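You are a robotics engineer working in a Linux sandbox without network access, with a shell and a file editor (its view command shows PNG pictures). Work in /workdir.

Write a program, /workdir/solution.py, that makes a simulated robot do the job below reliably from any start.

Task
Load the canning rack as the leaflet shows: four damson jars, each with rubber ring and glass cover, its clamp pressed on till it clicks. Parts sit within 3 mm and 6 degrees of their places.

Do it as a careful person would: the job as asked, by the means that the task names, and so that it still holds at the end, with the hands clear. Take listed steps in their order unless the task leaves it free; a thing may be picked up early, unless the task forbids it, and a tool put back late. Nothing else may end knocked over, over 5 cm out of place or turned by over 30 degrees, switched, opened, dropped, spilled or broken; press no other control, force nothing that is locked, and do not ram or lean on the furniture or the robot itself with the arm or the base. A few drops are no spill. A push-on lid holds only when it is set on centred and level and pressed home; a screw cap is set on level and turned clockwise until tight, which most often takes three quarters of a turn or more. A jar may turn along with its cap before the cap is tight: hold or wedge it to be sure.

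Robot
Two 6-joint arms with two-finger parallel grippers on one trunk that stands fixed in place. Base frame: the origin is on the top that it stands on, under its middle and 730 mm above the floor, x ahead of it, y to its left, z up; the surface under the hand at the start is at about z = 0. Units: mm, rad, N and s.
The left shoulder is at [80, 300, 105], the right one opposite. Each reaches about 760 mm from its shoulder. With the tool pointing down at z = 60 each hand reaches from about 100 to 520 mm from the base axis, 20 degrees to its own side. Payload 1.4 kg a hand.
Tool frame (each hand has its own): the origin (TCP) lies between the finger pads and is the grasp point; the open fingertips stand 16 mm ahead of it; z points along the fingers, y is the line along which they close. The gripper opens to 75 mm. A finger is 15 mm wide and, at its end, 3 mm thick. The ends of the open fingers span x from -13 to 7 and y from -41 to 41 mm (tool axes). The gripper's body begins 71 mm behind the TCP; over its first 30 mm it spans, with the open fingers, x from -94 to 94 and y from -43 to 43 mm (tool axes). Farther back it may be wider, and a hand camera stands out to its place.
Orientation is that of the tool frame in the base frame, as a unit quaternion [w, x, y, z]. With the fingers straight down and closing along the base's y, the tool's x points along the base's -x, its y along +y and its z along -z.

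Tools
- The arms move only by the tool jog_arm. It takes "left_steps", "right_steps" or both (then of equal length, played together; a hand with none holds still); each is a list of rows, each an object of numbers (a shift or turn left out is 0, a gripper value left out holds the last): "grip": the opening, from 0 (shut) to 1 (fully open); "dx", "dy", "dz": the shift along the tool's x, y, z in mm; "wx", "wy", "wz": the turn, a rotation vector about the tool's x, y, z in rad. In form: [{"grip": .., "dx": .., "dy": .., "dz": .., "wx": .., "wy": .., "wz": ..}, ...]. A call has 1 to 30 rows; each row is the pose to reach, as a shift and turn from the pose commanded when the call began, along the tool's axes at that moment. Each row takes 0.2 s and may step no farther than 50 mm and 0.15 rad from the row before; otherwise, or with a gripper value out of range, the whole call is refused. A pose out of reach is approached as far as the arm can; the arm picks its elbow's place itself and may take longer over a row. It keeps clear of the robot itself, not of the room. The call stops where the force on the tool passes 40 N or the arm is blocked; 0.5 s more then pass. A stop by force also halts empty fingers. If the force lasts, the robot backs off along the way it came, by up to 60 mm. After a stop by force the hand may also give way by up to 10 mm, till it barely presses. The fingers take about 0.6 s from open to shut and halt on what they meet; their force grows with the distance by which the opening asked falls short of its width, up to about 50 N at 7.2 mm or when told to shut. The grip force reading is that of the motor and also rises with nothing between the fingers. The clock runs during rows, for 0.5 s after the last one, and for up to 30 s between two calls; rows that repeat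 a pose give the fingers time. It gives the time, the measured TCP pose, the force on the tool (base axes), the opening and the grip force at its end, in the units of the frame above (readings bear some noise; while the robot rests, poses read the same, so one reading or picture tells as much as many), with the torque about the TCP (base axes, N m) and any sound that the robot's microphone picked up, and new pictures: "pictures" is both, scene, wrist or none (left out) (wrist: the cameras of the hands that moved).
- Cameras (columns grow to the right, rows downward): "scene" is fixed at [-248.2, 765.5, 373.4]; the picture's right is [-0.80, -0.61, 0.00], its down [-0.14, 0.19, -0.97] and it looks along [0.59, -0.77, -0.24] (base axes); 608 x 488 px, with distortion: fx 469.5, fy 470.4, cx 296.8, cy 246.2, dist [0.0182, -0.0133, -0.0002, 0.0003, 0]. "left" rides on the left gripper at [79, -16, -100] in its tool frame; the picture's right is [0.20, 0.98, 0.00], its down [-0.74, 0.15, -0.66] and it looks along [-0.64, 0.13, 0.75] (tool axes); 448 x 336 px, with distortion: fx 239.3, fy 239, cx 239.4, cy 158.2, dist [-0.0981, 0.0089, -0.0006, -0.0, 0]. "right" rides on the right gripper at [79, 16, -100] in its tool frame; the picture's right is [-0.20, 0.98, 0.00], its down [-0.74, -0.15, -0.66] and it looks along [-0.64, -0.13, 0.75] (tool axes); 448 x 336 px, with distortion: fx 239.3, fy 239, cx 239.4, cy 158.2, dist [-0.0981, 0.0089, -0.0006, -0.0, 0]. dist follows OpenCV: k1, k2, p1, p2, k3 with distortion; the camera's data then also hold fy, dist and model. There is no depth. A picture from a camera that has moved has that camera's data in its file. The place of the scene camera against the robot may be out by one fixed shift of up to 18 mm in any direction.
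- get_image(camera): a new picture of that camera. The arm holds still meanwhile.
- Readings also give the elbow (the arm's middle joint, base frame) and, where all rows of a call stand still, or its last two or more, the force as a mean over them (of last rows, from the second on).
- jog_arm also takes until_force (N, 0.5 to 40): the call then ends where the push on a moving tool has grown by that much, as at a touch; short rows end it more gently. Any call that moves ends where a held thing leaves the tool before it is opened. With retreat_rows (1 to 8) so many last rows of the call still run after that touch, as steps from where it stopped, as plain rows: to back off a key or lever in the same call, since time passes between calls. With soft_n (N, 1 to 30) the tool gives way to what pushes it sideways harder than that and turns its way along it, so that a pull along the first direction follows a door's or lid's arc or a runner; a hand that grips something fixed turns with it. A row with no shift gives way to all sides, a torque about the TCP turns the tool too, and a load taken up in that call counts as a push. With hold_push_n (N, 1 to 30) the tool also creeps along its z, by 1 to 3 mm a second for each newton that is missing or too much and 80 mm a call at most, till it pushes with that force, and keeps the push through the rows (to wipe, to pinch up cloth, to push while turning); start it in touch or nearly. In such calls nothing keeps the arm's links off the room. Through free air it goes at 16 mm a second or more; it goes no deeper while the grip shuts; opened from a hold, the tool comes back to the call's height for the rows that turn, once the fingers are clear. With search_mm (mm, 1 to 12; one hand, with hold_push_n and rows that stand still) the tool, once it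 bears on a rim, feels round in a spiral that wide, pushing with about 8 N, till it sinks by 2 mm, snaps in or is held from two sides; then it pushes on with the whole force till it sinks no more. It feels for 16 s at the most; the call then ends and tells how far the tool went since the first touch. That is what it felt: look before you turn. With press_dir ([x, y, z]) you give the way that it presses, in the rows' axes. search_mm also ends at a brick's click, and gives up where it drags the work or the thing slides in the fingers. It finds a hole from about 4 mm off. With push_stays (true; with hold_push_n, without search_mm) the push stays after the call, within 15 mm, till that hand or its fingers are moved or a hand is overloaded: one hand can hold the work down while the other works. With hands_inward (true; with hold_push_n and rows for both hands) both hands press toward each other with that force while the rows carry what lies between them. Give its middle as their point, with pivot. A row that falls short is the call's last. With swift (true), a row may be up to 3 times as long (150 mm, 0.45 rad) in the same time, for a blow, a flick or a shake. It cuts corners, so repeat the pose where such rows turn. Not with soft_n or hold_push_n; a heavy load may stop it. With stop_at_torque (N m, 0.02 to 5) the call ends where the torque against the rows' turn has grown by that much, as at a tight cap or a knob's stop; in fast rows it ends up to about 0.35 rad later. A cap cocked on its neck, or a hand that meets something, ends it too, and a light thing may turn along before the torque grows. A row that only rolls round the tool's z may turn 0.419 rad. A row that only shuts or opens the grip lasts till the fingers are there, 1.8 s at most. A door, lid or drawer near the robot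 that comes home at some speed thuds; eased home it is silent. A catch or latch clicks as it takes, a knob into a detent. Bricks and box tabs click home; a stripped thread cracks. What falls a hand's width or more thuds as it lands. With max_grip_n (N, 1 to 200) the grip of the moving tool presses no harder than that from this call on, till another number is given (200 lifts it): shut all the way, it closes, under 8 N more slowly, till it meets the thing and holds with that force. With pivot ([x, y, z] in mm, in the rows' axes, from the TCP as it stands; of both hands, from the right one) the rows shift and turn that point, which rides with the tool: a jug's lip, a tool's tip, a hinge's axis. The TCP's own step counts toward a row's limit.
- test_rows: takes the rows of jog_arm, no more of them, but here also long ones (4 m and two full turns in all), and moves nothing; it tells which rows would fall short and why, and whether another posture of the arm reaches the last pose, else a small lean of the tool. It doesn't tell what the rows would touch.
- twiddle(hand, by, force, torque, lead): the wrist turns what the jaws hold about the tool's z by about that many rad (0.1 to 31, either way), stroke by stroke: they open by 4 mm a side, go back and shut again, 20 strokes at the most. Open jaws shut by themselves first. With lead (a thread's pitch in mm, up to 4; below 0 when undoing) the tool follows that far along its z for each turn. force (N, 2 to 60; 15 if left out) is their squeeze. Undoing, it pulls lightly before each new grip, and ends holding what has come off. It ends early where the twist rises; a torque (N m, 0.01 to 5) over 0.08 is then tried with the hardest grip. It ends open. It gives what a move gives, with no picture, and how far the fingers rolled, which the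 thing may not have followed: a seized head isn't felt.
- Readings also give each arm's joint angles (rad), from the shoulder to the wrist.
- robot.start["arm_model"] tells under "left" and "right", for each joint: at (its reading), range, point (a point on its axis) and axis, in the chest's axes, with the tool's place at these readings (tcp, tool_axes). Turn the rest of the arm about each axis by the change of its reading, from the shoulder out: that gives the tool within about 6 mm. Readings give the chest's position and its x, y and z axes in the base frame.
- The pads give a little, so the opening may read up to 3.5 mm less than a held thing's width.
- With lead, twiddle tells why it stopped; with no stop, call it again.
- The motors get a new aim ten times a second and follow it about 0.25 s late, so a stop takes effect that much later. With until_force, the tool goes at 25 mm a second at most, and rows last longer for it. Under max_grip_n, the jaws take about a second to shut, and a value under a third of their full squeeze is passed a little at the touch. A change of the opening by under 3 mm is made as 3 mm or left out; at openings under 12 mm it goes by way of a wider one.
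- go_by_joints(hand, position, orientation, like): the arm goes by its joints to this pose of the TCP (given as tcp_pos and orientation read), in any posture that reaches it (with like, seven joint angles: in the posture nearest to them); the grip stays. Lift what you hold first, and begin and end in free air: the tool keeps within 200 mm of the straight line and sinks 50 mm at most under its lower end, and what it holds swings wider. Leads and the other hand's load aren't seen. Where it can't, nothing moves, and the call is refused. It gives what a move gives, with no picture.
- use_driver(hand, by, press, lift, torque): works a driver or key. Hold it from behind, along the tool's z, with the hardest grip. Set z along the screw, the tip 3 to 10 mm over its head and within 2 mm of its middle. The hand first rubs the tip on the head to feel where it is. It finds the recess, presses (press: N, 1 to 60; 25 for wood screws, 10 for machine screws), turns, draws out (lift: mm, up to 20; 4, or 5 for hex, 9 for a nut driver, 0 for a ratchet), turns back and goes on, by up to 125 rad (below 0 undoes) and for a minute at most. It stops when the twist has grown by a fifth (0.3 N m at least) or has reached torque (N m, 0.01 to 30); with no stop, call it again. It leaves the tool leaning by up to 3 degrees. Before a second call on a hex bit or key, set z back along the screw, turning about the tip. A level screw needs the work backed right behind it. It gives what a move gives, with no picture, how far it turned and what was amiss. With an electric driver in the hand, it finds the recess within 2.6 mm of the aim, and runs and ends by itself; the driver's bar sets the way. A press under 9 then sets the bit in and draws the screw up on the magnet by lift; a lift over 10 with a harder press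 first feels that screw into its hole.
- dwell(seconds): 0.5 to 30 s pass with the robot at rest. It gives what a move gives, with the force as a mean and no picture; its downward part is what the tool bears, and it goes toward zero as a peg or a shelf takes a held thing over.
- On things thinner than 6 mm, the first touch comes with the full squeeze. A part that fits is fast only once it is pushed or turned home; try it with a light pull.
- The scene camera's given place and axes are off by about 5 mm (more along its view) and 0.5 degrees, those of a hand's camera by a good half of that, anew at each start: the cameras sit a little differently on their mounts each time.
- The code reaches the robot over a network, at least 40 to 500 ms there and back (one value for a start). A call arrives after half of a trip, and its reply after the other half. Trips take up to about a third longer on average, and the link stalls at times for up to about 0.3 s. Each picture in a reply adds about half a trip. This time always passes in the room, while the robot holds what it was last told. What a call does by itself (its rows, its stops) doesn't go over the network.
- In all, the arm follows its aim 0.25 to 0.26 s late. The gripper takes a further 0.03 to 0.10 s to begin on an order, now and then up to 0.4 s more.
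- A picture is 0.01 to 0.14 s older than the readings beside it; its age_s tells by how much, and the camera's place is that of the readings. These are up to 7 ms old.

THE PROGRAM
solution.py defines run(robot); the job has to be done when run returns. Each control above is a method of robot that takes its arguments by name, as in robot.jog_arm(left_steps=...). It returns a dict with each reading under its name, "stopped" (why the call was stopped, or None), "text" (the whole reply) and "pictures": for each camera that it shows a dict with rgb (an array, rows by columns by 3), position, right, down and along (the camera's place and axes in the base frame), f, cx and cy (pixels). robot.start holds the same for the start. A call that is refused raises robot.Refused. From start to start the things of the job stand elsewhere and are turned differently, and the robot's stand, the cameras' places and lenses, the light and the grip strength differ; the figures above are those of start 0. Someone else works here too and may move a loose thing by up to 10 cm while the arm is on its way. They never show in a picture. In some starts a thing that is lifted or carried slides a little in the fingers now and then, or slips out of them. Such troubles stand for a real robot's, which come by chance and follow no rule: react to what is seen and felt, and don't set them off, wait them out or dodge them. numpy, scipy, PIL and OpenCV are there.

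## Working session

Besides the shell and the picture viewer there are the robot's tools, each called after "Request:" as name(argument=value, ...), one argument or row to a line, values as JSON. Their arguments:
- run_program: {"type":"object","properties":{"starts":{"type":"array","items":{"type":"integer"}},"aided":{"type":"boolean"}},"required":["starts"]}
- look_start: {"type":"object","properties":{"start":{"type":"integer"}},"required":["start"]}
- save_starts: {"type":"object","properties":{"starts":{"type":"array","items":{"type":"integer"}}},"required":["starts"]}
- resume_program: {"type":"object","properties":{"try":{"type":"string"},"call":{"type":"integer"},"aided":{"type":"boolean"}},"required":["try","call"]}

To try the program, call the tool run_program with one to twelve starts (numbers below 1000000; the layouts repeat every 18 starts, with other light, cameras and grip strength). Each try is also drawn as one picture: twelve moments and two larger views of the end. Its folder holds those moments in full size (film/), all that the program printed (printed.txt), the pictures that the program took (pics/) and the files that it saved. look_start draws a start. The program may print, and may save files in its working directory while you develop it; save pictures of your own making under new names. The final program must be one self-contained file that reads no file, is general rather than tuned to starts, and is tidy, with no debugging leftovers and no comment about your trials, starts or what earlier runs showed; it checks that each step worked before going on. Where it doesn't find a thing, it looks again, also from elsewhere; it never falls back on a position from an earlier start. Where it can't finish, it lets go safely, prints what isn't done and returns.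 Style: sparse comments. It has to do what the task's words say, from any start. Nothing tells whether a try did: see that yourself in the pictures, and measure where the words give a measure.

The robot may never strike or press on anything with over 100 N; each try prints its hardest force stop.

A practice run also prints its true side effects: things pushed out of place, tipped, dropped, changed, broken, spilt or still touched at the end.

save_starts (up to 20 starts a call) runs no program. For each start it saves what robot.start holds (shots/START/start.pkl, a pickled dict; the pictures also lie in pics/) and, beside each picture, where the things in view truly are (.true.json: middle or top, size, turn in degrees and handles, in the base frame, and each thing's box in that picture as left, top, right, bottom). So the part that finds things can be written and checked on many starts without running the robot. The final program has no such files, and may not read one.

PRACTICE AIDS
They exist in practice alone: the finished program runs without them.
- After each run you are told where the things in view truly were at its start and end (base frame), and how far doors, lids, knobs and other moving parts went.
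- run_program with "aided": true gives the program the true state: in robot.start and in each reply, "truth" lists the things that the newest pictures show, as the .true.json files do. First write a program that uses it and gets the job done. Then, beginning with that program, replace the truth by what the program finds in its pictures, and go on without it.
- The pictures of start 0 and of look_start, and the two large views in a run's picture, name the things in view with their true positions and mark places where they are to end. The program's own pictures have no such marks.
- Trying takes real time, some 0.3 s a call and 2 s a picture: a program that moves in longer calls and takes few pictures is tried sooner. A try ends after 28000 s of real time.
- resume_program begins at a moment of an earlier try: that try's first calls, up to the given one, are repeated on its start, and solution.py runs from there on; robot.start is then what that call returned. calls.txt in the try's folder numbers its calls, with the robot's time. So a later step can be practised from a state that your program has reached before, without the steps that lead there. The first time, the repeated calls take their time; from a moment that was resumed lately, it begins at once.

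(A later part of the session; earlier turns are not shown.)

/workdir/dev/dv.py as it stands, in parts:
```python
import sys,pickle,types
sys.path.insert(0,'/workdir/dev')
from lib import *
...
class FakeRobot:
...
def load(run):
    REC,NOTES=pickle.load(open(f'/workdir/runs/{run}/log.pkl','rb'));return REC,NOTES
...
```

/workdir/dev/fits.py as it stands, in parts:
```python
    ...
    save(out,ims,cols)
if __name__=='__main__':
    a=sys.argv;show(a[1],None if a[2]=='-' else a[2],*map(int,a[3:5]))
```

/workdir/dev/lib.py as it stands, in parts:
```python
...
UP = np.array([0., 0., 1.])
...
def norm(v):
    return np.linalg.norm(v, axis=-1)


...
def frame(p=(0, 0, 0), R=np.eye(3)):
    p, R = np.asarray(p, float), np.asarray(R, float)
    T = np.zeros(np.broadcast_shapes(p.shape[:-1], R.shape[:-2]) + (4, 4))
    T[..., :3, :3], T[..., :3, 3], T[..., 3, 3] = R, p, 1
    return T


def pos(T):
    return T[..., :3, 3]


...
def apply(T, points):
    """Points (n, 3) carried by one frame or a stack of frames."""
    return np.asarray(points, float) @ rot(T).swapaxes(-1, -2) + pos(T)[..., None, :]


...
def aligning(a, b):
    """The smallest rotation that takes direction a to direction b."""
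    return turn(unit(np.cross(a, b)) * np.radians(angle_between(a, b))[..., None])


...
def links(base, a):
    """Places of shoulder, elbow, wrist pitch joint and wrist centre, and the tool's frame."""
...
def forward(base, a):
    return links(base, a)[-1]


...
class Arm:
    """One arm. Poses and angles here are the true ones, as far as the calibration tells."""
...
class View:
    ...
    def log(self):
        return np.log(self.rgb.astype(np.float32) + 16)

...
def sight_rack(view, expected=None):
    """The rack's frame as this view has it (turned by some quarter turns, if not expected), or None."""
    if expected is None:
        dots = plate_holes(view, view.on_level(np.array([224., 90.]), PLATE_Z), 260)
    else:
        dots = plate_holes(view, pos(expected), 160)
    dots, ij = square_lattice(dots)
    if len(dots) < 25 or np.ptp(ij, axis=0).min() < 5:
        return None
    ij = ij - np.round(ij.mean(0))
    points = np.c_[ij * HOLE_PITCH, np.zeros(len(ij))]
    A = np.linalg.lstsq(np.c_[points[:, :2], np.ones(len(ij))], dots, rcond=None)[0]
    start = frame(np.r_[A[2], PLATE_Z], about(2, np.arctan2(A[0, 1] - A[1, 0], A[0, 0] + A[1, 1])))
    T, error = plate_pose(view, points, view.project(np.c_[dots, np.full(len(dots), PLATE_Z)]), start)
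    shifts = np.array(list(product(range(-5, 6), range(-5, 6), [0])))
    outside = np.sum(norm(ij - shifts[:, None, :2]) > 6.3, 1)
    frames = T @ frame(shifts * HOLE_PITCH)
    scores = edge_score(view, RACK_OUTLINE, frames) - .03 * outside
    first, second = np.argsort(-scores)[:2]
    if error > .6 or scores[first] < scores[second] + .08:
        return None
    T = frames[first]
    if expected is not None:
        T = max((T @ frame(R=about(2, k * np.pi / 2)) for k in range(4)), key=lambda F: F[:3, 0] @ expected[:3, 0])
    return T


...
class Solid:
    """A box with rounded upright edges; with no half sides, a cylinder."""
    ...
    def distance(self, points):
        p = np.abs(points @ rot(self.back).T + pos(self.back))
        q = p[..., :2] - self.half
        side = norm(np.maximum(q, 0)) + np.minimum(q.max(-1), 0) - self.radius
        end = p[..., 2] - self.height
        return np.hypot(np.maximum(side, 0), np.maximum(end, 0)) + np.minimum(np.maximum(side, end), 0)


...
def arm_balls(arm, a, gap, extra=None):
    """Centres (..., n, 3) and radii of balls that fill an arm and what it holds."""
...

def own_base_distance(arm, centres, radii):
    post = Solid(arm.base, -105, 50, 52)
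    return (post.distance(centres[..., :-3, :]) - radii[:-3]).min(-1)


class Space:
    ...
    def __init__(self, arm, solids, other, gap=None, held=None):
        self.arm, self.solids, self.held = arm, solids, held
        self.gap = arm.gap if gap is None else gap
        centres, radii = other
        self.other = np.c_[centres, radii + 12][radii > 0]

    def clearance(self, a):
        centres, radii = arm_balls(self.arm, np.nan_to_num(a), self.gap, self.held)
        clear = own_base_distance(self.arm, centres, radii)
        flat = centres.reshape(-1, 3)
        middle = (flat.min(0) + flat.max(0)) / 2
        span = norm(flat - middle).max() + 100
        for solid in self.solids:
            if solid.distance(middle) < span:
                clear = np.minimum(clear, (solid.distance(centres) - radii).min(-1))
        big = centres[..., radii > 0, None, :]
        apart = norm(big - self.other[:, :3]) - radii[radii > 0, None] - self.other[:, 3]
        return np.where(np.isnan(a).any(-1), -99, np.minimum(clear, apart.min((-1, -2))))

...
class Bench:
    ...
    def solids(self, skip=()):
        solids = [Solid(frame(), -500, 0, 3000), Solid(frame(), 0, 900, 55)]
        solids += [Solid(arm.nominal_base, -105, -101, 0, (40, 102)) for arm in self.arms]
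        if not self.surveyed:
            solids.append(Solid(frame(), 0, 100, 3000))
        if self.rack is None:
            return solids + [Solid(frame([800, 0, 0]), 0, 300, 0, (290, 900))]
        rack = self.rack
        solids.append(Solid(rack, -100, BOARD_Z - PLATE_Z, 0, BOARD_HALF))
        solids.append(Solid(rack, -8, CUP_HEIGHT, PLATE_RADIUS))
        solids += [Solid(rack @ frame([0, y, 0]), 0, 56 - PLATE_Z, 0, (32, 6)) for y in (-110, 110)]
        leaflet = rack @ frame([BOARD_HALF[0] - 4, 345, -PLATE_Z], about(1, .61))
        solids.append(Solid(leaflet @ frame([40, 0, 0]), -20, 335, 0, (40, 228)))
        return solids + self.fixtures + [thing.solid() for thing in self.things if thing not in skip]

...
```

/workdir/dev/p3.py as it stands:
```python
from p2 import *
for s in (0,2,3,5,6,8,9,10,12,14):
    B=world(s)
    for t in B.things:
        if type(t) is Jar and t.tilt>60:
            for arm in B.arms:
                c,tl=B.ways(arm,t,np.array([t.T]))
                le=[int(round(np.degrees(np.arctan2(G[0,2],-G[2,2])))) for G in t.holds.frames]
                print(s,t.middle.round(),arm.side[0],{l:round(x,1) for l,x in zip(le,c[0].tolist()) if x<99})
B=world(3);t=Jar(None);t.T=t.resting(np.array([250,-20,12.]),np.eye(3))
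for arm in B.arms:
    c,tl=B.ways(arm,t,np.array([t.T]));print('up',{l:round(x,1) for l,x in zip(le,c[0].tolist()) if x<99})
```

```bash
cd /workdir && cat > dev/p4.py <<'E'
import sys
sys.path.insert(0,'/workdir/dev')
from dv import *
REC,N=load('020_start2');P=[kw for n,t,kw in N if t=='probe']
ARM={s:Arm(FakeRobot(REC[0][2]),s) for s in('left','right')}
free,hit=[],[]
for p in P:
    m=re.search(r'row (\d+): (.*?)short by ([\d.]+) mm',p['text']);k=int(m.group(1))-1 if m else 30
    f=np.array([1,1,1,1,1,1]) if p['side']=='left' else np.array([-1,1,1,1,-1,-1])
    free+=[a*f for a in p['part'][:k]]
    if m and 'body' in m.group(2): hit.append((p['part'][k-1]*f,p['part'][k]*f,float(m.group(3))))
free=np.array(free);A=ARM['left']
if __name__=='__main__':
  print(len(free),len(hit))
  rows=[]
  for a,b,sh in hit:
    c,r=arm_balls(A,b,75)
    s,e,pj,ce,ah,T=links(A.base,b)
    dt=norm(c[:,:2])-r;k=dt.argmin();post=Solid(A.base,-105,50,52).distance(c[:-3])-r[:-3];k2=post.argmin()
    up=np.linspace(s,e,12);du=(norm(c[:-7,None]-up).min(1)-r[:-7]);k3=du.argmin()
    rows.append((dt[k],f'trunk {dt[k]:.0f} ball{k-len(r)} at {c[k].round()} | post {post[k2]:.0f} ball{k2-len(r)} | upper {du[k3]:.0f} ball{k3-len(r)} short {sh} {np.degrees(b).round()}'))
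  for r in sorted(rows)[::2]: print(re.sub(r'\s+',' ',r[1].replace('. ',' ')))
E
python3 dev/p4.py
```

```text
6642 127
trunk -34 ball-11 at [ 1 6 323.] | post 135 ball-12 | upper 145 ball-12 short 13.0 [-101 2 7 -25 19 -5.]
trunk -27 ball-10 at [ -1 11 288.] | post 119 ball-12 | upper 154 ball-12 short 4.0 [-102 -11 32 -49 35 22.]
trunk -19 ball-9 at [ 15 11 207.] | post 87 ball-12 | upper 111 ball-12 short 4.0 [-99 4 38 -32 41 -36.]
trunk -14 ball-23 at [ 6 -1 215.] | post 135 ball-12 | upper 173 ball-12 short 15.0 [-101 -16 34 -49 26 37.]
trunk -10 ball-23 at [ -5 8 200.] | post 119 ball-4 | upper 167 ball-8 short 13.0 [-94 -21 48 -85 -0 -17.]
trunk -8 ball-9 at [ 16 25 208.] | post 12 ball-12 | upper 43 ball-12 short 8.0 [-99 1 40 -25 23 3.]
trunk -6 ball-10 at [ 31 3 308.] | post 150 ball-12 | upper 188 ball-12 short 14.0 [-96 -8 21 -28 10 46.]
trunk -5 ball-27 at [ 11 9 353.] | post 155 ball-7 | upper 199 ball-12 short 18.0 [-94 -20 11 -24 -10 41.]
trunk -4 ball-27 at [ 14 8 315.] | post 150 ball-7 | upper 205 ball-12 short 17.0 [-100 -24 23 -35 8 48.]
trunk -3 ball-19 at [ 2 -17 244.] | post 165 ball-6 | upper 208 ball-12 short 19.0 [-85 -4 21 -40 -26 44.]
trunk 1 ball-23 at [ 21 5 277.] | post 139 ball-12 | upper 188 ball-12 short 18.0 [-85 -22 36 -61 -23 34.]
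trunk 2 ball-181 at [ -1 -2 226.] | post 162 ball-7 | upper 198 ball-12 short 5.0 [-84 -13 14 -26 -13 42.]
trunk 4 ball-138 at [ 1 -4 283.] | post 149 ball-12 | upper 184 ball-12 short 22.0 [-84 -20 23 -39 -23 34.]
trunk 4 ball-181 at [ 0 -4 143.] | post 131 ball-12 | upper 161 ball-12 short 24.0 [-81 -3 24 -37 -22 25.]
trunk 7 ball-24 at [ 17 21 325.] | post 134 ball-6 | upper 187 ball-8 short 11.0 [-102 -34 39 -62 21 -70.]
trunk 9 ball-27 at [-14 26 248.] | post 76 ball-12 | upper 112 ball-12 short 13.0 [-92 -17 28 -29 -20 11.]
trunk 14 ball-27 at [ 17 29 152.] | post 32 ball-12 | upper 70 ball-12 short 26.0 [-84 -7 39 -36 -19 -3.]
trunk 18 ball-116 at [-13 13 211.] | post 74 ball-12 | upper 129 ball-12 short 14.0 [-114 -41 39 -55 -4 -28.]
trunk 21 ball-10 at [ -7 58 212.] | post 66 ball-12 | upper 111 ball-12 short 12.0 [-105 -13 46 -40 29 -43.]
trunk 24 ball-44 at [ 13 20 120.] | post 53 ball-12 | upper 91 ball-12 short 18.0 [-87 -30 43 -48 -35 -31.]
trunk 25 ball-27 at [-30 33 238.] | post 87 ball-12 | upper 132 ball-12 short 10.0 [-115 -21 32 -31 33 41.]
trunk 32 ball-24 at [ 42 31 161.] | post 87 ball-12 | upper 132 ball-19 short 8.0 [-106 -20 53 -52 46 -59.]
trunk 36 ball-24 at [ 1 56 200.] | post 45 ball-12 | upper 93 ball-12 short 6.0 [-117 -25 46 -36 33 -35.]
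trunk 37 ball-44 at [ -9 36 162.] | post 37 ball-12 | upper 91 ball-12 short 11.0 [-110 -38 40 -47 -8 -18.]
trunk 41 ball-23 at [56 22 79.] | post 89 ball-12 | upper 98 ball-12 short 8.0 [-85 20 22 -20 10 10.]
trunk 42 ball-192 at [39 16 70.] | post 132 ball-116 | upper 141 ball-12 short 15.0 [-71 29 19 -17 -20 26.]
trunk 51 ball-190 at [ 39 34 105.] | post 85 ball-4 | upper 126 ball-16 short 14.0 [-77 -21 58 -60 -4 62.]
trunk 55 ball-26 at [ 41 62 263.] | post 69 ball-12 | upper 114 ball-12 short 14.0 [-78 -19 25 -21 -27 -45.]
trunk 55 ball-10 at [ 61 70 218.] | post -16 ball-12 | upper 27 ball-12 short 18.0 [-90 -18 47 -31 23 6.]
trunk 61 ball-9 at [ 82 54 242.] | post 17 ball-12 | upper 38 ball-12 short 5.0 [-85 -9 41 -18 -9 2.]
trunk 63 ball-7 at [ 60 90 234.] | post -17 ball-100 | upper 38 ball-102 short 12.0 [ 90 -61 52 -16 25 70.]
trunk 75 ball-27 at [ 62 72 147.] | post -8 ball-12 | upper 35 ball-12 short 4.0 [-75 -16 44 -28 -7 -3.]
trunk 78 ball-23 at [ 59 78 111.] | post 47 ball-100 | upper 80 ball-100 short 15.0 [-76 -1 41 -18 -15 43.]
trunk 82 ball-27 at [ 59 83 162.] | post 8 ball-12 | upper 52 ball-12 short 3.0 [-81 -47 68 -64 3 9.]
trunk 86 ball-24 at [ 83 66 268.] | post 92 ball-19 | upper 143 ball-19 short 8.0 [-82 -44 47 -49 1 -66.]
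trunk 90 ball-9 at [-54 116 179.] | post 12 ball-12 | upper 55 ball-12 short 9.0 [-122 -8 55 -23 35 55.]
trunk 93 ball-7 at [ 63 123 281.] | post -24 ball-12 | upper 36 ball-12 short 8.0 [ 91 -48 49 -39 7 -16.]
trunk 101 ball-27 at [ 37 115 209.] | post -25 ball-12 | upper 32 ball-12 short 11.0 [-69 -42 56 -35 -39 -0.]
trunk 104 ball-206 at [77 70 66.] | post -13 ball-11 | upper 45 ball-11 short 15.0 [-93 -71 77 -50 25 87.]
trunk 107 ball-27 at [ 12 127 163.] | post 16 ball-16 | upper 48 ball-16 short 14.0 [-97 -56 67 -42 -10 41.]
trunk 110 ball-206 at [ 8 109 119.] | post -9 ball-20 | upper 34 ball-20 short 12.0 [-56 -62 62 -24 -33 70.]
trunk 113 ball-27 at [ -3 133 197.] | post 4 ball-16 | upper 43 ball-100 short 6.0 [-98 -48 53 -24 -17 40.]
trunk 121 ball-118 at [ 37 115 182.] | post 4 ball-16 | upper 42 ball-100 short 10.0 [-78 -53 56 -28 -15 43.]
trunk 122 ball-27 at [ 52 132 244.] | post -20 ball-12 | upper 31 ball-12 short 12.0 [-67 -54 51 -32 -22 -1.]
trunk 124 ball-24 at [ 81 120 172.] | post 22 ball-19 | upper 66 ball-23 short 6.0 [-102 -50 64 -36 49 -62.]
trunk 134 ball-128 at [ 15 133 107.] | post -16 ball-13 | upper 35 ball-16 short 14.0 [-59 -58 64 -31 -33 19.]
trunk 137 ball-7 at [ 66 170 322.] | post -10 ball-12 | upper 32 ball-12 short 10.0 [ 93 -35 51 -43 -12 -5.]
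trunk 141 ball-134 at [ 32 137 103.] | post -10 ball-100 | upper 37 ball-100 short 7.0 [-98 -60 53 -21 15 60.]
trunk 146 ball-7 at [ 45 186 332.] | post -13 ball-12 | upper 32 ball-12 short 5.0 [ 82 -31 46 -23 44 31.]
trunk 152 ball-9 at [157 108 222.] | post 20 ball-172 | upper 57 ball-154 short 13.0 [-63 -15 49 -17 18 -61.]
trunk 156 ball-206 at [ 97 122 43.] | post 37 ball-100 | upper 72 ball-100 short 7.0 [-28 9 46 -22 -29 28.]
trunk 163 ball-12 at [ 25 186 168.] | post 4 ball-100 | upper 38 ball-104 short 9.0 [-50 -22 49 -17 3 45.]
trunk 174 ball-7 at [ 82 204 341.] | post -0 ball-12 | upper 22 ball-12 short 17.0 [103 -27 49 -19 -1 7.]
trunk 182 ball-27 at [104 173 150.] | post -3 ball-190 | upper 33 ball-194 short 18.0 [-44 -32 52 -17 -4 -40.]
trunk 188 ball-23 at [144 150 115.] | post -5 ball-12 | upper 25 ball-12 short 13.0 [-47 -10 47 -20 3 7.]
trunk 192 ball-10 at [ 2 230 247.] | post -10 ball-16 | upper 50 ball-20 short 17.0 [-129 -64 59 -17 -54 40.]
trunk 199 ball-7 at [141 199 323.] | post -6 ball-12 | upper 31 ball-12 short 8.0 [129 -34 46 -27 -37 -14.]
trunk 212 ball-6 at [-93 240 242.] | post -23 ball-12 | upper 25 ball-12 short 10.0 [ 22 -66 53 -24 -49 -9.]
trunk 217 ball-7 at [ 93 245 355.] | post -11 ball-12 | upper 33 ball-12 short 3.0 [121 -19 51 -33 5 12.]
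trunk 228 ball-4 at [166 217 300.] | post 55 ball-27 | upper 89 ball-27 short 9.0 [-38 -14 47 -24 20 -87.]
trunk 238 ball-7 at [-42 280 338.] | post -7 ball-12 | upper 35 ball-12 short 3.0 [ 11 -28 50 -22 -34 -54.]
trunk 244 ball-6 at [-50 285 300.] | post -6 ball-190 | upper 44 ball-194 short 4.0 [ 8 -47 47 -15 -12 -71.]
trunk 261 ball-4 at [ 98 290 331.] | post -22 ball-12 | upper 29 ball-12 short 7.0 [-14 -40 46 -31 23 8.]
trunk 278 ball-7 at [ 55 318 369.] | post 5 ball-12 | upper 44 ball-12 short 18.0 [105 -0 48 -21 20 28.]
```

```bash
cd /workdir && cat > dev/p5.py <<'E'
from p4 import *
H=np.array([h[1] for h in hit]);sh=np.array([h[2] for h in hit])
def seg(p,a,b):
    a=a[...,None,:];b=b[...,None,:];u=np.clip(np.sum((p-a)*(b-a),-1)/np.sum((b-a)**2,-1),0,1);return norm(p-a-u[...,None]*(b-a))
G=np.array([[x,y,z] for x in range(-90,111,20) for y in (-40,-20,0,20,40) for z in range(-190,21,20)],float)
def feats(a):
    s,e,pj,ce,ah,T=links(A.base,a);o=np.zeros_like(s)
    pts=np.concatenate([apply(T,G),np.stack([ce,ce+45*ah,pj,pj+45*ah,(pj+ce)/2,(pj+ce)/2+45*ah,.25*e+.75*pj,.5*e+.5*pj,e],-2)],-2)
    obs={'trunk':(o+[0,0,-100],o+[0,0,600]),'post':(o+[60,300,0],o+[60,300,105]),'post60':(o+[60,300,0],o+[60,300,50]),'upper':(s,e),'fore':(e,pj),'bar':(o+[0,-300,105],o+[0,300,105]),'bar0':(o+[60,-300,0],o+[60,300,0])}
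    return {k:seg(pts,*v) for k,v in obs.items()}
FH=feats(H);mins={}
for part in np.array_split(free,30):
    for k,v in feats(part).items(): mins.setdefault(k,[]).append(np.sort(v,0)[:3])
mins={k:np.sort(np.concatenate(v),0)[0] for k,v in mins.items()}
left=np.ones(len(H),bool);names=[str(g) for g in G]+'ce ce+ pj pj+ mid mid+ f75 f50 e'.split()
for it in range(14):
    best=max(((np.sum((FH[k][:,i]<mins[k][i])&left),k,i) for k in FH for i in range(len(names))))
    n,k,i=best
    if n==0: break
    left&=~(FH[k][:,i]<mins[k][i]);print(n,k,names[i],mins[k][i].round(),left.sum())
print(np.degrees(H[left]).round())
E
cd dev; python3 p5.py
```

```text
13 upper [-50.   0. -30.] 121.0 114
9 upper [  90.  -20. -110.] 50.0 105
8 trunk [-50.  20. -90.] 61.0 97
6 post [ 110.  -20. -110.] 56.0 91
6 bar0 [-70. -20. -30.] 54.0 85
5 post [110.   0. -90.] 41.0 80
4 post60 [110.  20. -90.] 70.0 76
4 post [-10.  40. -70.] 87.0 72
4 bar [-70.  20. -70.] 35.0 68
3 trunk [ 10.  20. -10.] 18.0 65
3 post60 [ 90. -40. -10.] 47.0 62
2 trunk [-10. -20. -10.] 9.0 60
2 trunk [-30. -40. -70.] 11.0 58
2 trunk [ -50.   40. -110.] 72.0 56
[[ -99.    4.   38.  -32.   41.  -36.]
 [-114.  -41.   39.  -55.   -4.  -28.]
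 [ -76.   -1.   41.  -18.  -15.   43.]
 [ -81.   -3.   24.  -37.  -22.   25.]
 [-102.  -10.   44.  -51.   41.   -7.]
 [-115.  -21.   32.  -31.   33.   41.]
 [ -96.   -8.   21.  -28.   10.   46.]
 [  10.  -61.   59.  -50.   41.   17.]
 [ -92.  -17.   28.  -29.  -20.   11.]
 [ -78.  -19.   25.  -21.  -27.  -45.]
 [ -97.  -56.   67.  -42.  -10.   41.]
 [-102.  -11.   32.  -49.   35.   22.]
 [ -93.  -71.   77.  -50.   25.   87.]
 [-103.  -35.   69.  -83.   49.    3.]
 [-100.  -24.   23.  -35.    8.   48.]
 [ -84.  -58.   47.  -31.  -33.  -37.]
 [ -98.  -34.   35.  -37.   10.  -52.]
 [-129.  -64.   59.  -17.  -54.   40.]
 [ -83.  -23.   32.  -44.  -25.   12.]
 [ -28.    9.   46.  -22.  -29.   28.]
 [ -85.   -9.   41.  -18.   -9.    2.]
 [ 129.  -34.   46.  -27.  -37.  -14.]
 [ -93.  -20.   38.  -34.  -20.   16.]
 [ -40.  -24.   51.  -23.  -26.  -63.]
 [ -98.  -48.   53.  -24.  -17.   40.]
 [ -84.  -13.   14.  -26.  -13.   42.]
 [-102.  -50.   64.  -36.   49.  -62.]
 [ -86.   -1.   20.  -21.  -19.   18.]
 [ -87.  -30.   43.  -48.  -35.  -31.]
 [ -61.  -45.   43.  -23.  -24.  -72.]
 [ -84.  -20.   24.  -35.  -17.   27.]
 [  72.  -16.   51.  -31.    3.   30.]
 [ -94.  -20.   11.  -24.  -10.   41.]
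 [ -79.   -9.   25.  -32.  -21.  -50.]
 [ -59.  -11.   57.  -26.  -47.   30.]
 [-105.   -2.   20.  -23.   45.   83.]
 [ -77.  -21.   58.  -60.   -4.   62.]
 [ -38.  -14.   47.  -24.   20.  -87.]
 [-100.  -39.   37.  -49.  -17.  -30.]
 [ -74.  -20.   49.  -29.  -16.   37.]
 [-117.  -25.   46.  -36.   33.  -35.]
 [ -75.  -16.   44.  -28.   -7.   -3.]
 [ -78.  -53.   56.  -28.  -15.   43.]
 [ -96.  -71.   57.  -50.  -14.  -40.]
 [ -81.  -24.   51.  -78.  -24.   40.]
 [   8.   -0.   54.  -35.   57.   -8.]
 [ -93.  -43.   50.  -52.  -22.  -30.]
 [ -81.  -27.   49.  -62.  -10.   20.]
 [-102.  -33.   51.  -18.   44.  -46.]
 [ -82.  -44.   47.  -49.    1.  -66.]
 [ -84.   -7.   39.  -36.  -19.   -3.]
 [-106.  -20.   53.  -52.   46.  -59.]
 [ -92.  -21.   27.  -31.    7.  -53.]
 [ -95.    1.   63.  -84.   53.  -57.]
 [-110.  -38.   40.  -47.   -8.  -18.]
 [  69.  -10.   58.  -37.   41.  -34.]]
```

```bash
cd /workdir/dev && cat > p6.py <<'E'
from p4 import *
H=np.array([h[1] for h in hit]);F0=np.array([h[0] for h in hit]);rng=np.random.default_rng(0)
Fr=free[rng.choice(len(free),1500,replace=False)]
def seg(p,a,b):
    a=a[...,None,:];b=b[...,None,:];u=np.clip(np.sum((p-a)*(b-a),-1)/np.sum((b-a)**2,-1),0,1);return norm(p-a-u[...,None]*(b-a))
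ALL=np.r_[H,F0,Fr];L=links(A.base,ALL);y=np.r_[np.ones(len(H)),-np.ones(len(F0)+len(Fr))]
def dist(x,L=L):
    s,e,pj,ce,ah,T=L;o=np.zeros_like(s)
    balls=x[:16].reshape(4,4);pts=np.concatenate([apply(T,balls[:,:3]),np.stack([ce,pj],-2)],-2);r=np.r_[balls[:,3],x[16],x[17]]
    d=[seg(pts,o+[x[18],0,x[19]],o+[x[20],0,x[21]])-r-x[22],(seg(pts,s,e)-r-x[23])[:,:4],(seg(pts,o+[60,300,0],o+[60,300,x[24]])-r-x[25])[:,:4],(seg(pts,e,pj)-r-x[26])[:,:4]]
    return np.concatenate(d,1)
x0=np.array([-70,0,-85,30, 85,-16,-105,30, -20,0,-110,40, 0,0,-10,15, 40,40, 0,0,0,350,50, 30,80,40,20.])
best=None
for tr in range(6):
    x1=x0+rng.normal(0,18,len(x0))*(tr>0)
    for soft in (15,6):
        def f(x):
            d=dist(x);m=-soft*np.log(np.sum(np.exp(-d/soft),1));z=np.logaddexp(0,y*m/5)
            return np.r_[z,(x-x0)/150]
        x1=least_squares(f,x1,loss='soft_l1',max_nfev=40,x_scale=10).x
    m=dist(x1).min(1);c=np.sum(np.sqrt(1+f(x1)**2)-1)
    print(round(c),'hit unexplained',np.sum(m[:len(H)]>8),'free excluded',np.sum(m[len(H):]<-4),x1.round(),flush=True)
E
timeout 500 python3 p6.py | sed 's/\. */ /g; s/  */ /g'
```

```text
83 hit unexplained 35 free excluded 1 [ -34 -3 -60 67 91 -18 -106 9 -40 -1 -149 41 -16 51 34 6 14 73 45 11 -86 332 14 38 100 62 39 ]
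81 hit unexplained 36 free excluded 3 [-112 77 -136 24 91 -18 -107 10 -39 -3 -155 25 -30 -2 -59 66 35 74 32 13 -103 320 28 36 99 62 49 ]
77 hit unexplained 29 free excluded 3 [ -35 -1 -64 65 92 -17 -105 6 -42 -0 -146 39 4 -42 7 3 49 76 28 11 -109 308 34 40 97 66 44 ]
77 hit unexplained 29 free excluded 2 [ 4 -42 6 5 92 -17 -105 8 -42 -0 -146 40 -35 -1 -64 66 38 78 28 11 -110 310 32 38 97 64 42 ]
77 hit unexplained 30 free excluded 3 [ -35 -1 -63 71 93 -18 -106 11 -42 -0 -147 45 5 -42 8 9 65 35 29 5 -119 326 28 34 98 60 37 ]
77 hit unexplained 29 free excluded 3 [ -35 -1 -64 65 93 -17 -105 6 -42 -0 -146 39 5 -42 7 3 50 76 28 11 -110 310 34 40 97 66 44 ]
```

```bash
cd /workdir/dev && python3 - <<'E'
s=open('p4.py').read()
s=s.replace("free,hit=[],[]","free,hit,fs,hs=[],[],[],[]").replace("    if m and 'body'","    fs+=[f[0]]*k\n    if m and 'body' in m.group(2): hs.append(f[0])\n    if m and 'body'")
open('p4.py','w').write(s)
s=open('p6.py').read()
s=s.replace("Fr=free[rng.choice(len(free),1500,replace=False)]","ix=rng.choice(len(free),1500,replace=False);Fr=free[ix];SG=np.r_[hs,hs,np.array(fs)[ix]];SG=np.c_[np.ones(len(SG)),SG,np.ones(len(SG))]")
s=s.replace("o+[x[18],0,x[19]],o+[x[20],0,x[21]])-r-x[22],","SG*[x[18],x[27],x[19]],SG*[x[20],x[28],x[21]])-r-x[22],seg(pts,SG*x[29:32],SG*x[32:35])-r-x[35],")
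s=s.replace("x0=np.array([-70,0,-85,30, 85,-16,-105,30, -20,0,-110,40, 0,0,-10,15, 40,40, 0,0,0,350,50, 30,80,40,20.])","x0=np.array([-35,0,-64,65, 90,-16,-105,10, -42,0,-146,40, 0,0,0,15, 45,60, 28,11,-110,310,34, 40,97,66,44., 0,0, 0,0,0,0,0,300,10])")
s=s.replace("range(6)","range(4)")
s+='''
    if best is None or c<best[0]: best=(c,x1,m)
m=best[2][:len(H)]
for k in np.nonzero(m>8)[0]: print(hs[k],m[k].round(),np.degrees(H[k]).round(),pos(L[-1][k]).round(),L[3][k].round(),hit[k][2])
'''
open('p6.py','w').write(s)
E
timeout 550 python3 p6.py | sed 's/\. */ /g; s/  */ /g'
```

```text
76 hit unexplained 29 free excluded 1 [ -34 -1 -61 62 92 -18 -106 4 -41 -0 -147 36 5 -47 24 -12 49 69 32 10 -114 314 35 42 98 68 45 -1 -2 -33 -2 1 -7 
 0 298 -24 ]
75 hit unexplained 29 free excluded 1 [ -35 -1 -66 59 93 -17 -106 0 -40 -0 -150 32 2 -41 3 -1 23 63 34 7 -107 300 39 46 96 72 48 1 -6 -46 -0 -2 -37 
 17 312 7 ]
79 hit unexplained 32 free excluded 3 [ -35 -3 -62 65 91 -18 -106 7 -38 -1 -153 38 -59 33 18 2 17 65 49 17 -114 320 21 41 99 65 39 -4 0 -8 -4 11 -29 
 6 303 -2 ]
122 hit unexplained 22 free excluded 15 [ -51 5 -55 63 80 -20 -106 9 -44 -136 -45 -29 2 -38 49 -7 57 47 49 -17 -135 302 34 50 87 81 -67 15 -9 84 -44 21 4 
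 23 322 -27 ]
1 10 0 [-81 -47 68 -64 3 9 ] [95 93 46 ] [ 80 173 198 ] 3 0
1 9 0 [-114 -41 39 -55 -4 -28 ] [-39 48 209 ] [ -0 161 333 ] 14 0
1 11 0 [-76 -1 41 -18 -15 43 ] [ 19 160 58 ] [110 93 188 ] 15 0
1 11 0 [105 -0 48 -21 20 28 ] [ 2 375 34 ] [ 10 489 163 ] 18 0
1 9 0 [-91 -20 58 -54 24 -57 ] [157 102 42 ] [ 56 120 181 ] 8 0
1 9 0 [-105 -13 46 -40 29 -43 ] [112 89 72 ] [ 5 101 206 ] 12 0
1 11 0 [-78 -19 25 -21 -27 -45 ] [ 57 81 152 ] [101 102 317 ] 14 0
1 10 0 [-102 -34 39 -62 21 -70 ] [ 95 -7 235 ] [ 22 120 324 ] 11 0
1 8 0 [-97 -56 67 -42 -10 41 ] [-14 164 49 ] [ 50 209 202 ] 14 0
1 11 0 [-88 -32 69 -68 4 -60 ] [119 90 12 ] [ 66 152 164 ] 12 0
1 11 0 [-98 -34 35 -37 10 -52 ] [ 91 58 178 ] [ 37 138 321 ] 11 0
1 8 0 [-109 -17 44 -14 9 -26 ] [ 70 191 80 ] [ 3 136 229 ] 11 0
1 9 0 [-28 9 46 -22 -29 28 ] [104 165 46 ] [245 201 137 ] 7 0
1 11 0 [-85 -9 41 -18 -9 2 ] [ 44 181 67 ] [ 78 102 215 ] 5 0
-1 11 0 [-40 -24 51 -23 -26 -63 ] [129 191 50 ] [177 201 215 ] 10 0
-1 10 0 [-98 -48 53 -24 -17 40 ] [-32 196 97 ] [ 46 202 250 ] 6 0
-1 11 0 [-84 -13 14 -26 -13 42 ] [ 20 18 198 ] [ 83 62 352 ] 5 0
-1 12 0 [-61 -45 43 -23 -24 -72 ] [114 139 136 ] [111 207 295 ] 9 0
-1 12 0 [ 72 -16 51 -31 3 30 ] [110 419 29 ] [114 470 193 ] 7 0
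-1 12 0 [-79 -9 25 -32 -21 -50 ] [ 84 27 119 ] [108 53 287 ] 11 0
-1 10 0 [-38 -14 47 -24 20 -87 ] [247 278 66 ] [204 187 206 ] 9 0
-1 11 0 [-100 -39 37 -49 -17 -30 ] [-10 50 199 ] [ 34 149 333 ] 17 0
-1 11 0 [-74 -20 49 -29 -16 37 ] [ 28 151 58 ] [106 134 211 ] 7 0
-1 8 0 [-117 -25 46 -36 33 -35 ] [ 77 92 112 ] [-22 142 243 ] 6 0
-1 10 0 [-78 -53 56 -28 -15 43 ] [ 16 164 91 ] [ 78 212 244 ] 10 0
-1 12 0 [-96 -71 57 -50 -14 -40 ] [ 27 104 170 ] [ 54 238 274 ] 9 0
-1 11 0 [-93 -43 50 -52 -22 -30 ] [ 7 74 130 ] [ 52 158 273 ] 10 0
-1 12 0 [-82 -44 47 -49 1 -66 ] [135 65 158 ] [ 79 163 288 ] 8 0
-1 11 0 [-92 -21 27 -31 7 -53 ] [108 47 163 ] [ 54 94 319 ] 10 0
```

```bash
cd /workdir && python3 - <<'E'
p='src/e_room.py';s=open(p).read()
s=s.replace('''def own_base_distance(arm, centres, radii):
    post = Solid(arm.base, -105, 50, 52)
    return (post.distance(centres[..., :-3, :]) - radii[:-3]).min(-1)
''','''MAST = np.array([[32., 0, 10], [-114, 0, 314]])


def rod_distance(points, a, b):
    a, b = a[..., None, :], b[..., None, :]
    u = np.clip(np.sum((points - a) * (b - a), -1) / np.sum((b - a) ** 2, -1), 0, 1)
    return norm(points - a - u[..., None] * (b - a))


def body_distance(arm, a):
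    """The room that is left before the arm's controller stops it short of the robot's own body."""
    shoulder, elbow, pitch, centre, _, T = links(arm.nominal_base, a - arm.offsets)
    hand = apply(T, [[-35, 0, -63], [92, -18 * arm.sign, -106], [-41, 0, -147]])
    post = pos(arm.nominal_base)
    return np.concatenate([rod_distance(np.concatenate([hand, np.stack([centre, pitch], -2)], -2), *MAST) - [111, 53, 85, 98, 118],
                           rod_distance(hand, shoulder, elbow) - [118, 60, 92],
                           rod_distance(hand, post * [1, 1, 0], post - [0, 0, 7]) - [144, 86, 118]], -1).min(-1)
''')
s=s.replace("        clear = own_base_distance(self.arm, centres, radii)\n","""        clear = body_distance(self.arm, np.nan_to_num(a))
        clear = np.minimum(clear, (self.post.distance(centres[..., :-3, :]) - radii[:-3]).min(-1))
""")
s=s.replace("        self.gap = arm.gap if gap is None else gap\n","        self.post = Solid(arm.base, -105, 50, 52)\n        self.gap = arm.gap if gap is None else gap\n")
open(p,'w').write(s)
p='src/g_bench.py';s=open(p).read()
s=s.replace("Solid(frame(), 0, 900, 55)]","Solid(frame([15, 0, 0]), 0, 70, 55),\n                  Solid(frame(MAST[0], aligning(UP, MAST[1] - MAST[0])), 0, 900, 32)]")
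open(p,'w').write(s)
E
cat src/*.py > dev/lib.py; cd dev; python3 - <<'E'
from p4 import *
H=np.array([h[1] for h in hit]);d=body_distance(A,H);print(np.percentile(d,[0,10,50,90,100]));d=body_distance(A,free);print(np.percentile(d,[0,.5,1,2,5]))
print(body_distance(A,np.radians([-113.28,-22.81,56.38,-25.71,43.62,-58.5])))
E
python3 p3.py | head -32 | sed 's/\. / /g'
```

```text
[-31.84 -20.23 -10.52  20.17  63.72]
[-26.22  -9.53  -6.24  -0.19  12.11]
9.383796660442727
0 [148 -60  28.] l {-112: 0.7, -90: 0.3, -68: 0.5, -55: 1.8, -50: 1.9, -45: 2.3, -40: 3.3, 68: 1.9, 90: 0.4, 112: 1.4}
0 [148 -60  28.] r {-112: 0.5, -90: 0.2, -68: 0.6, 68: 1.5, 90: 0.5}
2 [147 124  28.] l {-112: 0.5, -90: 0.2, -68: 0.5, -55: 0.9, -50: 1.1, -45: 1.4, -40: 1.7, -35: 2.4, 45: 1.4, 50: 1.2, 55: 1.0, 68: 0.6, 90: 0.6}
2 [147 124  28.] r {-112: 0.7, -90: 0.4, -68: 0.6, -55: 1.0, -50: 1.2, -45: 1.4, -40: 1.8, -35: 2.1, 45: 1.9, 50: 1.3, 55: 1.0, 68: 0.6, 90: 0.4, 112: 1.3}
3 [150  50  28.] l {-112: 0.5, -90: 0.2, -68: 0.6, 90: 0.5}
3 [150  50  28.] r {-112: 0.7, -90: 0.3, -68: 0.5, 90: 0.4, 112: 1.5}
3 [143 382  28.] l {-135: 2.4, -112: 0.8, -90: 0.4}
3 [143 382  28.] r {}
5 [143  69  28.] l {-112: 0.5, -90: 0.2, -68: 0.6, 68: 0.8, 90: 0.5}
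5 [143  69  28.] r {-112: 0.7, -90: 0.3, -68: 0.5, -55: 1.0, -50: 1.2, -45: 1.5, -40: 3.0, 68: 1.5, 90: 0.4, 112: 1.2}
6 [140 -45  28.] l {-112: 0.6, -90: 0.3, -68: 0.5, 90: 0.5, 112: 1.3}
6 [140 -45  28.] r {-112: 0.5, -90: 0.3, 90: 0.5, 112: 2.1}
8 [103  95  28.] l {-112: 0.5, -90: 0.3, -68: 0.5, -55: 1.2, -50: 1.6, 68: 0.7, 90: 0.4, 112: 1.3}
8 [103  95  28.] r {-112: 0.7, -90: 0.3, -68: 0.6, -55: 1.3, -50: 2.3, 90: 0.4, 112: 0.8}
9 [151 275  28.] l {-112: 0.7}
9 [151 275  28.] r {}
9 [145 128  28.] l {-112: 0.5, -90: 0.2, -68: 0.5, -55: 0.9, -50: 1.1, -45: 1.4, -40: 1.7, -35: 2.5, 45: 1.4, 50: 1.2, 55: 0.9, 68: 0.6, 90: 0.6}
9 [145 128  28.] r {-112: 0.8, -90: 0.4, -68: 0.6, -55: 1.0, -50: 1.2, -45: 1.5, -40: 1.8, -35: 2.1, 45: 1.5, 50: 1.1, 55: 0.9, 68: 0.7, 90: 0.5, 112: 1.3}
10 [443 337  28.] l {-112: 0.6, -90: 0.4, -68: 0.7, -55: 1.3, -50: 2.0, 45: 1.4, 50: 1.2, 55: 1.0, 68: 0.5, 90: 0.3, 112: 0.7, 135: 1.8}
10 [443 337  28.] r {}
12 [143 449  28.] l {-112: 0.5, -90: 0.2, -68: 0.5, -55: 0.9, -50: 1.1, -45: 1.4, -40: 1.8, -35: 2.2, 40: 1.8, 45: 1.3, 50: 1.1, 55: 1.0, 68: 0.6, 90: 0.7}
12 [143 449  28.] r {}
12 [144  70  28.] l {-112: 0.5, -90: 0.2, -68: 0.5, 68: 0.8, 90: 0.5}
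12 [144  70  28.] r {-112: 0.7, -90: 0.3, -68: 0.5, -55: 0.9, -50: 1.2, -45: 1.4, -40: 2.7, 68: 1.5, 90: 0.4, 112: 1.2}
14 [148 444  28.] l {-112: 0.5, -90: 0.2, -68: 0.5, -55: 0.9, -50: 1.1, -45: 1.4, -40: 1.7, -35: 2.1, 45: 1.3, 50: 1.1, 55: 1.0, 68: 0.7, 90: 0.7}
14 [148 444  28.] r {}
14 [147 241  28.] l {-135: 2.5, -112: 0.5, -90: 0.6}
14 [147 241  28.] r {}
up {0: 0.3, 10: 0.1, 20: 0.2, 30: 0.4, -55: 2.0, -50: 1.7, -45: 1.4, -40: 1.2, -35: 1.0, -20: 0.6, 35: 0.6, 40: 0.8, 45: 1.0, 50: 1.2, 55: 1.4}
up {0: 0.1, 10: 0.0, 20: 0.2, 30: 0.4, -50: 1.7, -45: 1.4, -40: 1.2, -35: 1.0, -20: 0.5, 35: 0.6, 40: 0.8, 45: 1.0, 50: 1.2, 55: 1.4}
```

```bash
cd /workdir/dev; python3 - <<'E'
from p4 import *
H=np.array([h[1] for h in hit]);P=np.array([h[0] for h in hit]);sh=np.array([h[2] for h in hit])
def parts(a):
    shoulder, elbow, pitch, centre, _, T = links(A.nominal_base, a)
    hand = apply(T, [[-35, 0, -63], [92, -18, -106], [-41, 0, -147]]);post=pos(A.nominal_base)
    return np.concatenate([rod_distance(np.concatenate([hand, np.stack([centre, pitch], -2)], -2), *MAST) - [111, 53, 85, 98, 118],
        rod_distance(hand, shoulder, elbow) - [118, 60, 92], rod_distance(hand, post * [1, 1, 0], post - [0, 0, 7]) - [144, 86, 118],rod_distance(hand,elbow,pitch)[...,:2]-[119,61]], -1)
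names='mA mC mB mce mpj uA uC uB pA pC pB fA fC'.split()
dh,df=parts(H),parts(free)
for i,n in enumerate(names): k=dh.argmin(1)==i;print(n,k.sum(),np.sort(dh[k,i]).round()[-6:],'free',np.sort(df[:,i])[:6].round())
for k in np.nonzero(dh.min(1)>3)[0]: print(hs[k],np.degrees(H[k]).round(),dh[k].round(),pos(forward(A.base,H[k])).round())
print(parts(np.radians([-113.28,-22.81,56.38,-25.71,43.62,-58.5])).round())
E
```

```text
mA 49 [22. 23. 29. 30. 32. 32.] free [-26. -24. -24. -19. -19. -18.]
mC 1 [18.] free [-4. -4. -1.  6. 12. 15.]
mB 0 [] free [15. 15. 18. 20. 20. 21.]
mce 2 [-9.  5.] free [-4.  3.  3.  3.  4.  7.]
mpj 3 [-16. -15.  -9.] free [-1.  3.  6. 12. 12. 14.]
uA 0 [] free [-12.  -7.  -6.  -5.  -4.  -0.]
uC 13 [-12. -11.  -7.  -7.  -3.  -1.] free [-13. -13. -11. -10. -10. -10.]
uB 0 [] free [-0.  3.  4. 11. 14. 14.]
pA 37 [19. 22. 24. 30. 31. 40.] free [-18. -18. -16. -15. -13. -12.]
pC 20 [-12. -10.  -6.  -4.   3.  18.] free [-18. -15. -12. -10. -10. -10.]
pB 1 [-13.] free [-7. -5. -4.  2.  4.  6.]
fA 1 [58.] free [29. 29. 29. 31. 31. 32.]
fC 0 [] free [38. 40. 43. 45. 46. 46.]
1 [-82. -19.  26. -45. -26.  17.] [  8. 104. 100. 104. 121. 178. 119. 181. 177. 125. 201.  53. 110.] [ 13.   6. 185.]
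1 [-76.  -1.  41. -18. -15.  43.] [ 34. 104.  81.  76.  77.  36.  97.  94.  30. 107.  99.  56. 101.] [ 19. 160.  58.]
1 [-91. -20.  58. -54.  24. -57.] [ 29. 221.  67.  55.  71.  70.  87.  82.  63.  75.  77.  53. 111.] [157. 102.  42.]
1 [-78. -19.  25. -21. -27. -45.] [ 32. 204. 121. 122. 135. 114.  74. 146. 113.  78. 169.  55. 123.] [ 57.  81. 152.]
1 [-102.  -34.   39.  -62.   21.  -70.] [ 23. 199.  81.  77. 121. 177. 185. 172. 172. 181. 175.  54. 112.] [ 95.  -7. 235.]
1 [-88. -32.  69. -68.   4. -60.] [ 17. 205.  86.  82. 108.  62.  83.  51.  53.  67.  46.  58. 128.] [119.  90.  12.]
1 [-103.  -35.   69.  -83.   49.    3.] [ 22. 131.  67.  60. 103.  86.  58.  73.  80.  35.  68.  43. 131.] [132.  62.  79.]
1 [-114.   -8.    5.   -9.   56.   78.] [ 22.  18.  37.  26.  61. 153. 198. 164. 192. 205. 236.  41. 160.] [ 60.  17. 241.]
1 [-98. -34.  35. -37.  10. -52.] [ 32. 214. 102.  98. 131. 122. 118. 146. 116. 115. 152.  57. 119.] [ 91.  58. 178.]
1 [-109.  -17.   44.  -14.    9.  -26.] [ 55. 236.  71.  54.  36.  10.   7.  79.   5.  38.  83.  58.  77.] [ 70. 191.  80.]
1 [-83. -23.  32. -44. -25.  12.] [  3. 125.  98. 101. 121. 151.  92. 164. 147.  92. 174.  54. 112.] [ 16.  32. 160.]
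1 [-28.   9.  46. -22. -29.  28.] [124. 165. 217. 221. 239.  31.  65.  81.  19.  87.  83.  52.  81.] [104. 165.  46.]
-1 [-40. -24.  51. -23. -26. -63.] [121. 299. 201. 200. 205.  12.  31.  65.   6.  18.  62.  56. 142.] [129. 191.  50.]
-1 [-84. -13.  14. -26. -13.  42.] [ 22.  75. 105. 106. 122. 167. 162. 178. 177. 192. 223.  57. 109.] [ 20.  18. 198.]
-1 [-102.  -50.   64.  -36.   49.  -62.] [105. 292. 137. 125. 145.  18.  82.  31.   9.  83.  24.  40.  70.] [185. 161. 125.]
-1 [-97. -12.   4. -20.  -3.  35.] [  4.  96.  82.  82. 114. 172. 150. 180. 197. 193. 249.  58. 108.] [ -6.  27. 230.]
-1 [-61. -45.  43. -23. -24. -72.] [102. 277. 186. 186. 197.  47.  76.  96.  40.  66.  94.  56. 145.] [114. 139. 136.]
-1 [-84. -20.  24. -35. -17.  27.] [ 16. 110. 105. 107. 125. 160. 124. 173. 159. 136. 196.  56. 109.] [ 21.  30. 183.]
-1 [ 72. -16.  51. -31.   3.  30.] [357. 324. 403. 396. 392.  26.  36.  75.  19.  24.  72.  59. 123.] [110. 419.  29.]
-1 [-94. -20.  11. -24. -10.  41.] [ 11. 109. 100. 102. 134. 170. 162. 180. 183. 195. 230.  57. 110.] [-18.  41. 239.]
-1 [-79.  -9.  25. -32. -21. -50.] [ 15. 175.  99.  98. 110. 149. 121. 166. 148. 119. 189.  57. 137.] [ 84.  27. 119.]
-1 [-59. -11.  57. -26. -47.  30.] [ 52. 152. 133. 134. 133.  15.  59.  46.   6.  81.  42.  43.  66.] [-11. 153.  81.]
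-1 [-77. -21.  58. -60.  -4.  62.] [ 12.  61.  87.  86. 102.  83. 133.  88.  76. 122.  84.  58. 128.] [64. 67. 25.]
-1 [-38. -14.  47. -24.  20. -87.] [203. 385. 222. 206. 214.  38. 154.  85.  31. 151.  85.  55. 111.] [247. 278.  66.]
-1 [-74. -20.  49. -29. -16.  37.] [ 45. 147. 109. 106. 111.  30.  74.  78.  24.  70.  76.  56. 107.] [ 28. 151.  58.]
-1 [-117.  -25.   46.  -36.   33.  -35.] [  5. 198.  61.  53.  66.  73.  57. 105.  68.  59. 104.  50.  94.] [ 77.  92. 112.]
-1 [-84. -20.  23. -39. -23.  34.] [ 11.  95. 104. 107. 126. 173. 146. 179. 173. 162. 203.  54. 106.] [  2.  16. 200.]
-1 [-96. -71.  57. -50. -14. -40.] [ 64. 195. 170. 175. 223.  59.  28.  77.  53.  18.  65.  58. 137.] [ 27. 104. 170.]
-1 [-93. -43.  50. -52. -22. -30.] [  6. 164. 105. 108. 144.  92.  32. 110.  87.  27. 104.  56. 137.] [  7.  74. 130.]
-1 [-81. -27.  49. -62. -10.  20.] [  5. 109.  89.  90. 113. 123.  76. 130. 118.  68. 126.  58. 126.] [56. 30. 96.]
-1 [-92. -26.  24. -48.  -9.  45.] [ 13.  73.  99. 102. 132. 197. 189. 192. 196. 193. 215.  58. 124.] [ -7.  -3. 240.]
-1 [-102.  -33.   51.  -18.   44.  -46.] [104. 285. 119. 103. 100.  21.  69.  59.  13.  98.  57.  44.  61.] [176. 178. 135.]
-1 [-82. -44.  47. -49.   1. -66.] [ 64. 241. 135. 132. 162.  99. 123. 119.  94. 113. 113.  58. 130.] [135.  65. 158.]
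-1 [-106.  -20.   53.  -52.   46.  -59.] [ 13. 201.  43.  32.  50.  89. 100. 101.  83. 101.  97.  42.  83.] [145.  69. 108.]
-1 [-92. -21.  27. -31.   7. -53.] [ 30. 212.  88.  82. 104. 136. 131. 159. 133. 137. 177.  58. 118.] [108.  47. 163.]
-1 [-95.   1.  63. -84.  53. -57.] [ 11. 189.  21.   5.  23. 111.  84. 101.  97.  73.  95.  38.  84.] [194.  74.  31.]
-1 [ 69. -10.  58. -37.  41. -34.] [356. 324. 390. 382. 385.  32.  35.  57.  22.  36.  53.  46.  87.] [-19. 453.  52.]
[ 64. 224.  90.  77.  59.  18.  88.  49.   9. 103.  45.  44.  73.]
```

```bash
cd /workdir/dev && cat > p7.py <<'E'
from p4 import *
H=np.array([h[1] for h in hit]);F0=np.array([h[0] for h in hit]);rng=np.random.default_rng(0)
Fr=free[np.argsort(body_distance(A,free))[:1400]]
H=np.r_[H,[np.radians([-113.28,-22.81,57.38,-25.71,43.62,-58.5])]]
ALL=np.r_[H,Fr];L=links(A.base,ALL);y=np.r_[np.ones(len(H)),-np.ones(len(Fr))];w=np.where(y>0,3,1)
def dist(x):
    s,e,pj,ce,ah,T=L;o=np.zeros_like(s)
    balls=x[:20].reshape(5,4);pts=np.concatenate([apply(T,balls[:,:3]),np.stack([ce,pj],-2)],-2);r=np.r_[balls[:,3],x[20],x[21]]
    d=[rod_distance(pts,o+[x[22],0,10],o+[x[23],0,x[24]])-r-40,(rod_distance(pts,s,e)-r-x[25])[:,:5],(rod_distance(pts,o+[60,300,0],o+[60,300,x[26]])-r-x[27])[:,:5]]
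    return np.concatenate(d,1)
x0=np.array([-80,0,-85,40, 92,-18,-106,15, -41,0,-140,40, 0,0,-70,40, -10,0,-10,20, 50,70, 32,-114,314,42,98,68.])
for tr in range(5):
    x1=x0+rng.normal(0,10,len(x0))*(tr>0)
    for soft in (5,2):
        def f(x):
            d=dist(x);m=-soft*np.logaddexp.reduce(-d/soft,1);z=np.logaddexp(0,y*m/3)*w
            return np.r_[z,(x-x0)/60]
        x1=least_squares(f,x1,loss='soft_l1',max_nfev=60,x_scale=10).x
    m=dist(x1).min(1);c=np.sum(np.sqrt(1+f(x1)**2)-1)
    print(round(c),np.percentile(m[:len(H)],[50,90,97,100]).round(),np.sort(m[len(H):])[[0,3,10,30]].round(),m[len(H)-1].round(),x1.round(),flush=True)
E
timeout 550 python3 p7.py | sed 's/\. */ /g; s/  */ /g'
```

```text
531 [-6 10 24 36 ] [-23 -17 -14 -9 ] -4 0 [-160 -16 -12 -19 92 -19 -108 -6 -127 71 -147 3 -31 -6 -67 60 3 -46 1 -4 16 63 26 -93 319 62 85 90 ]
503 [-7 12 25 35 ] [-21 -18 -13 -8 ] -6 0 [-137 23 -3 -16 76 -20 -108 -13 -41 -7 -72 46 50 122 -58 -69 -7 -39 -8 -7 16 49 52 -80 328 82 91 78 ]
553 [-7 15 23 37 ] [-22 -18 -15 -8 ] -5 0 [-150 -4 -9 -20 91 -19 -107 -16 -84 23 -119 18 -35 -5 -65 52 -3 -42 -2 -7 21 53 37 -80 320 72 82 100 ]
591 [-6 12 21 47 ] [-26 -20 -16 -10 ] -4 0 [ -88 15 -51 4 76 -18 -110 -28 -56 -3 -125 3 -37 -8 -62 30 17 62 40 -17 15 32 70 -50 319 98 91 96 ]
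576 [-7 15 23 39 ] [-21 -19 -14 -9 ] -5 0 [-147 -9 -0 -20 90 -19 -107 -10 -60 20 -141 -8 -37 -4 -69 57 -2 -43 -3 -5 22 58 39 -82 307 67 81 96 ]
```

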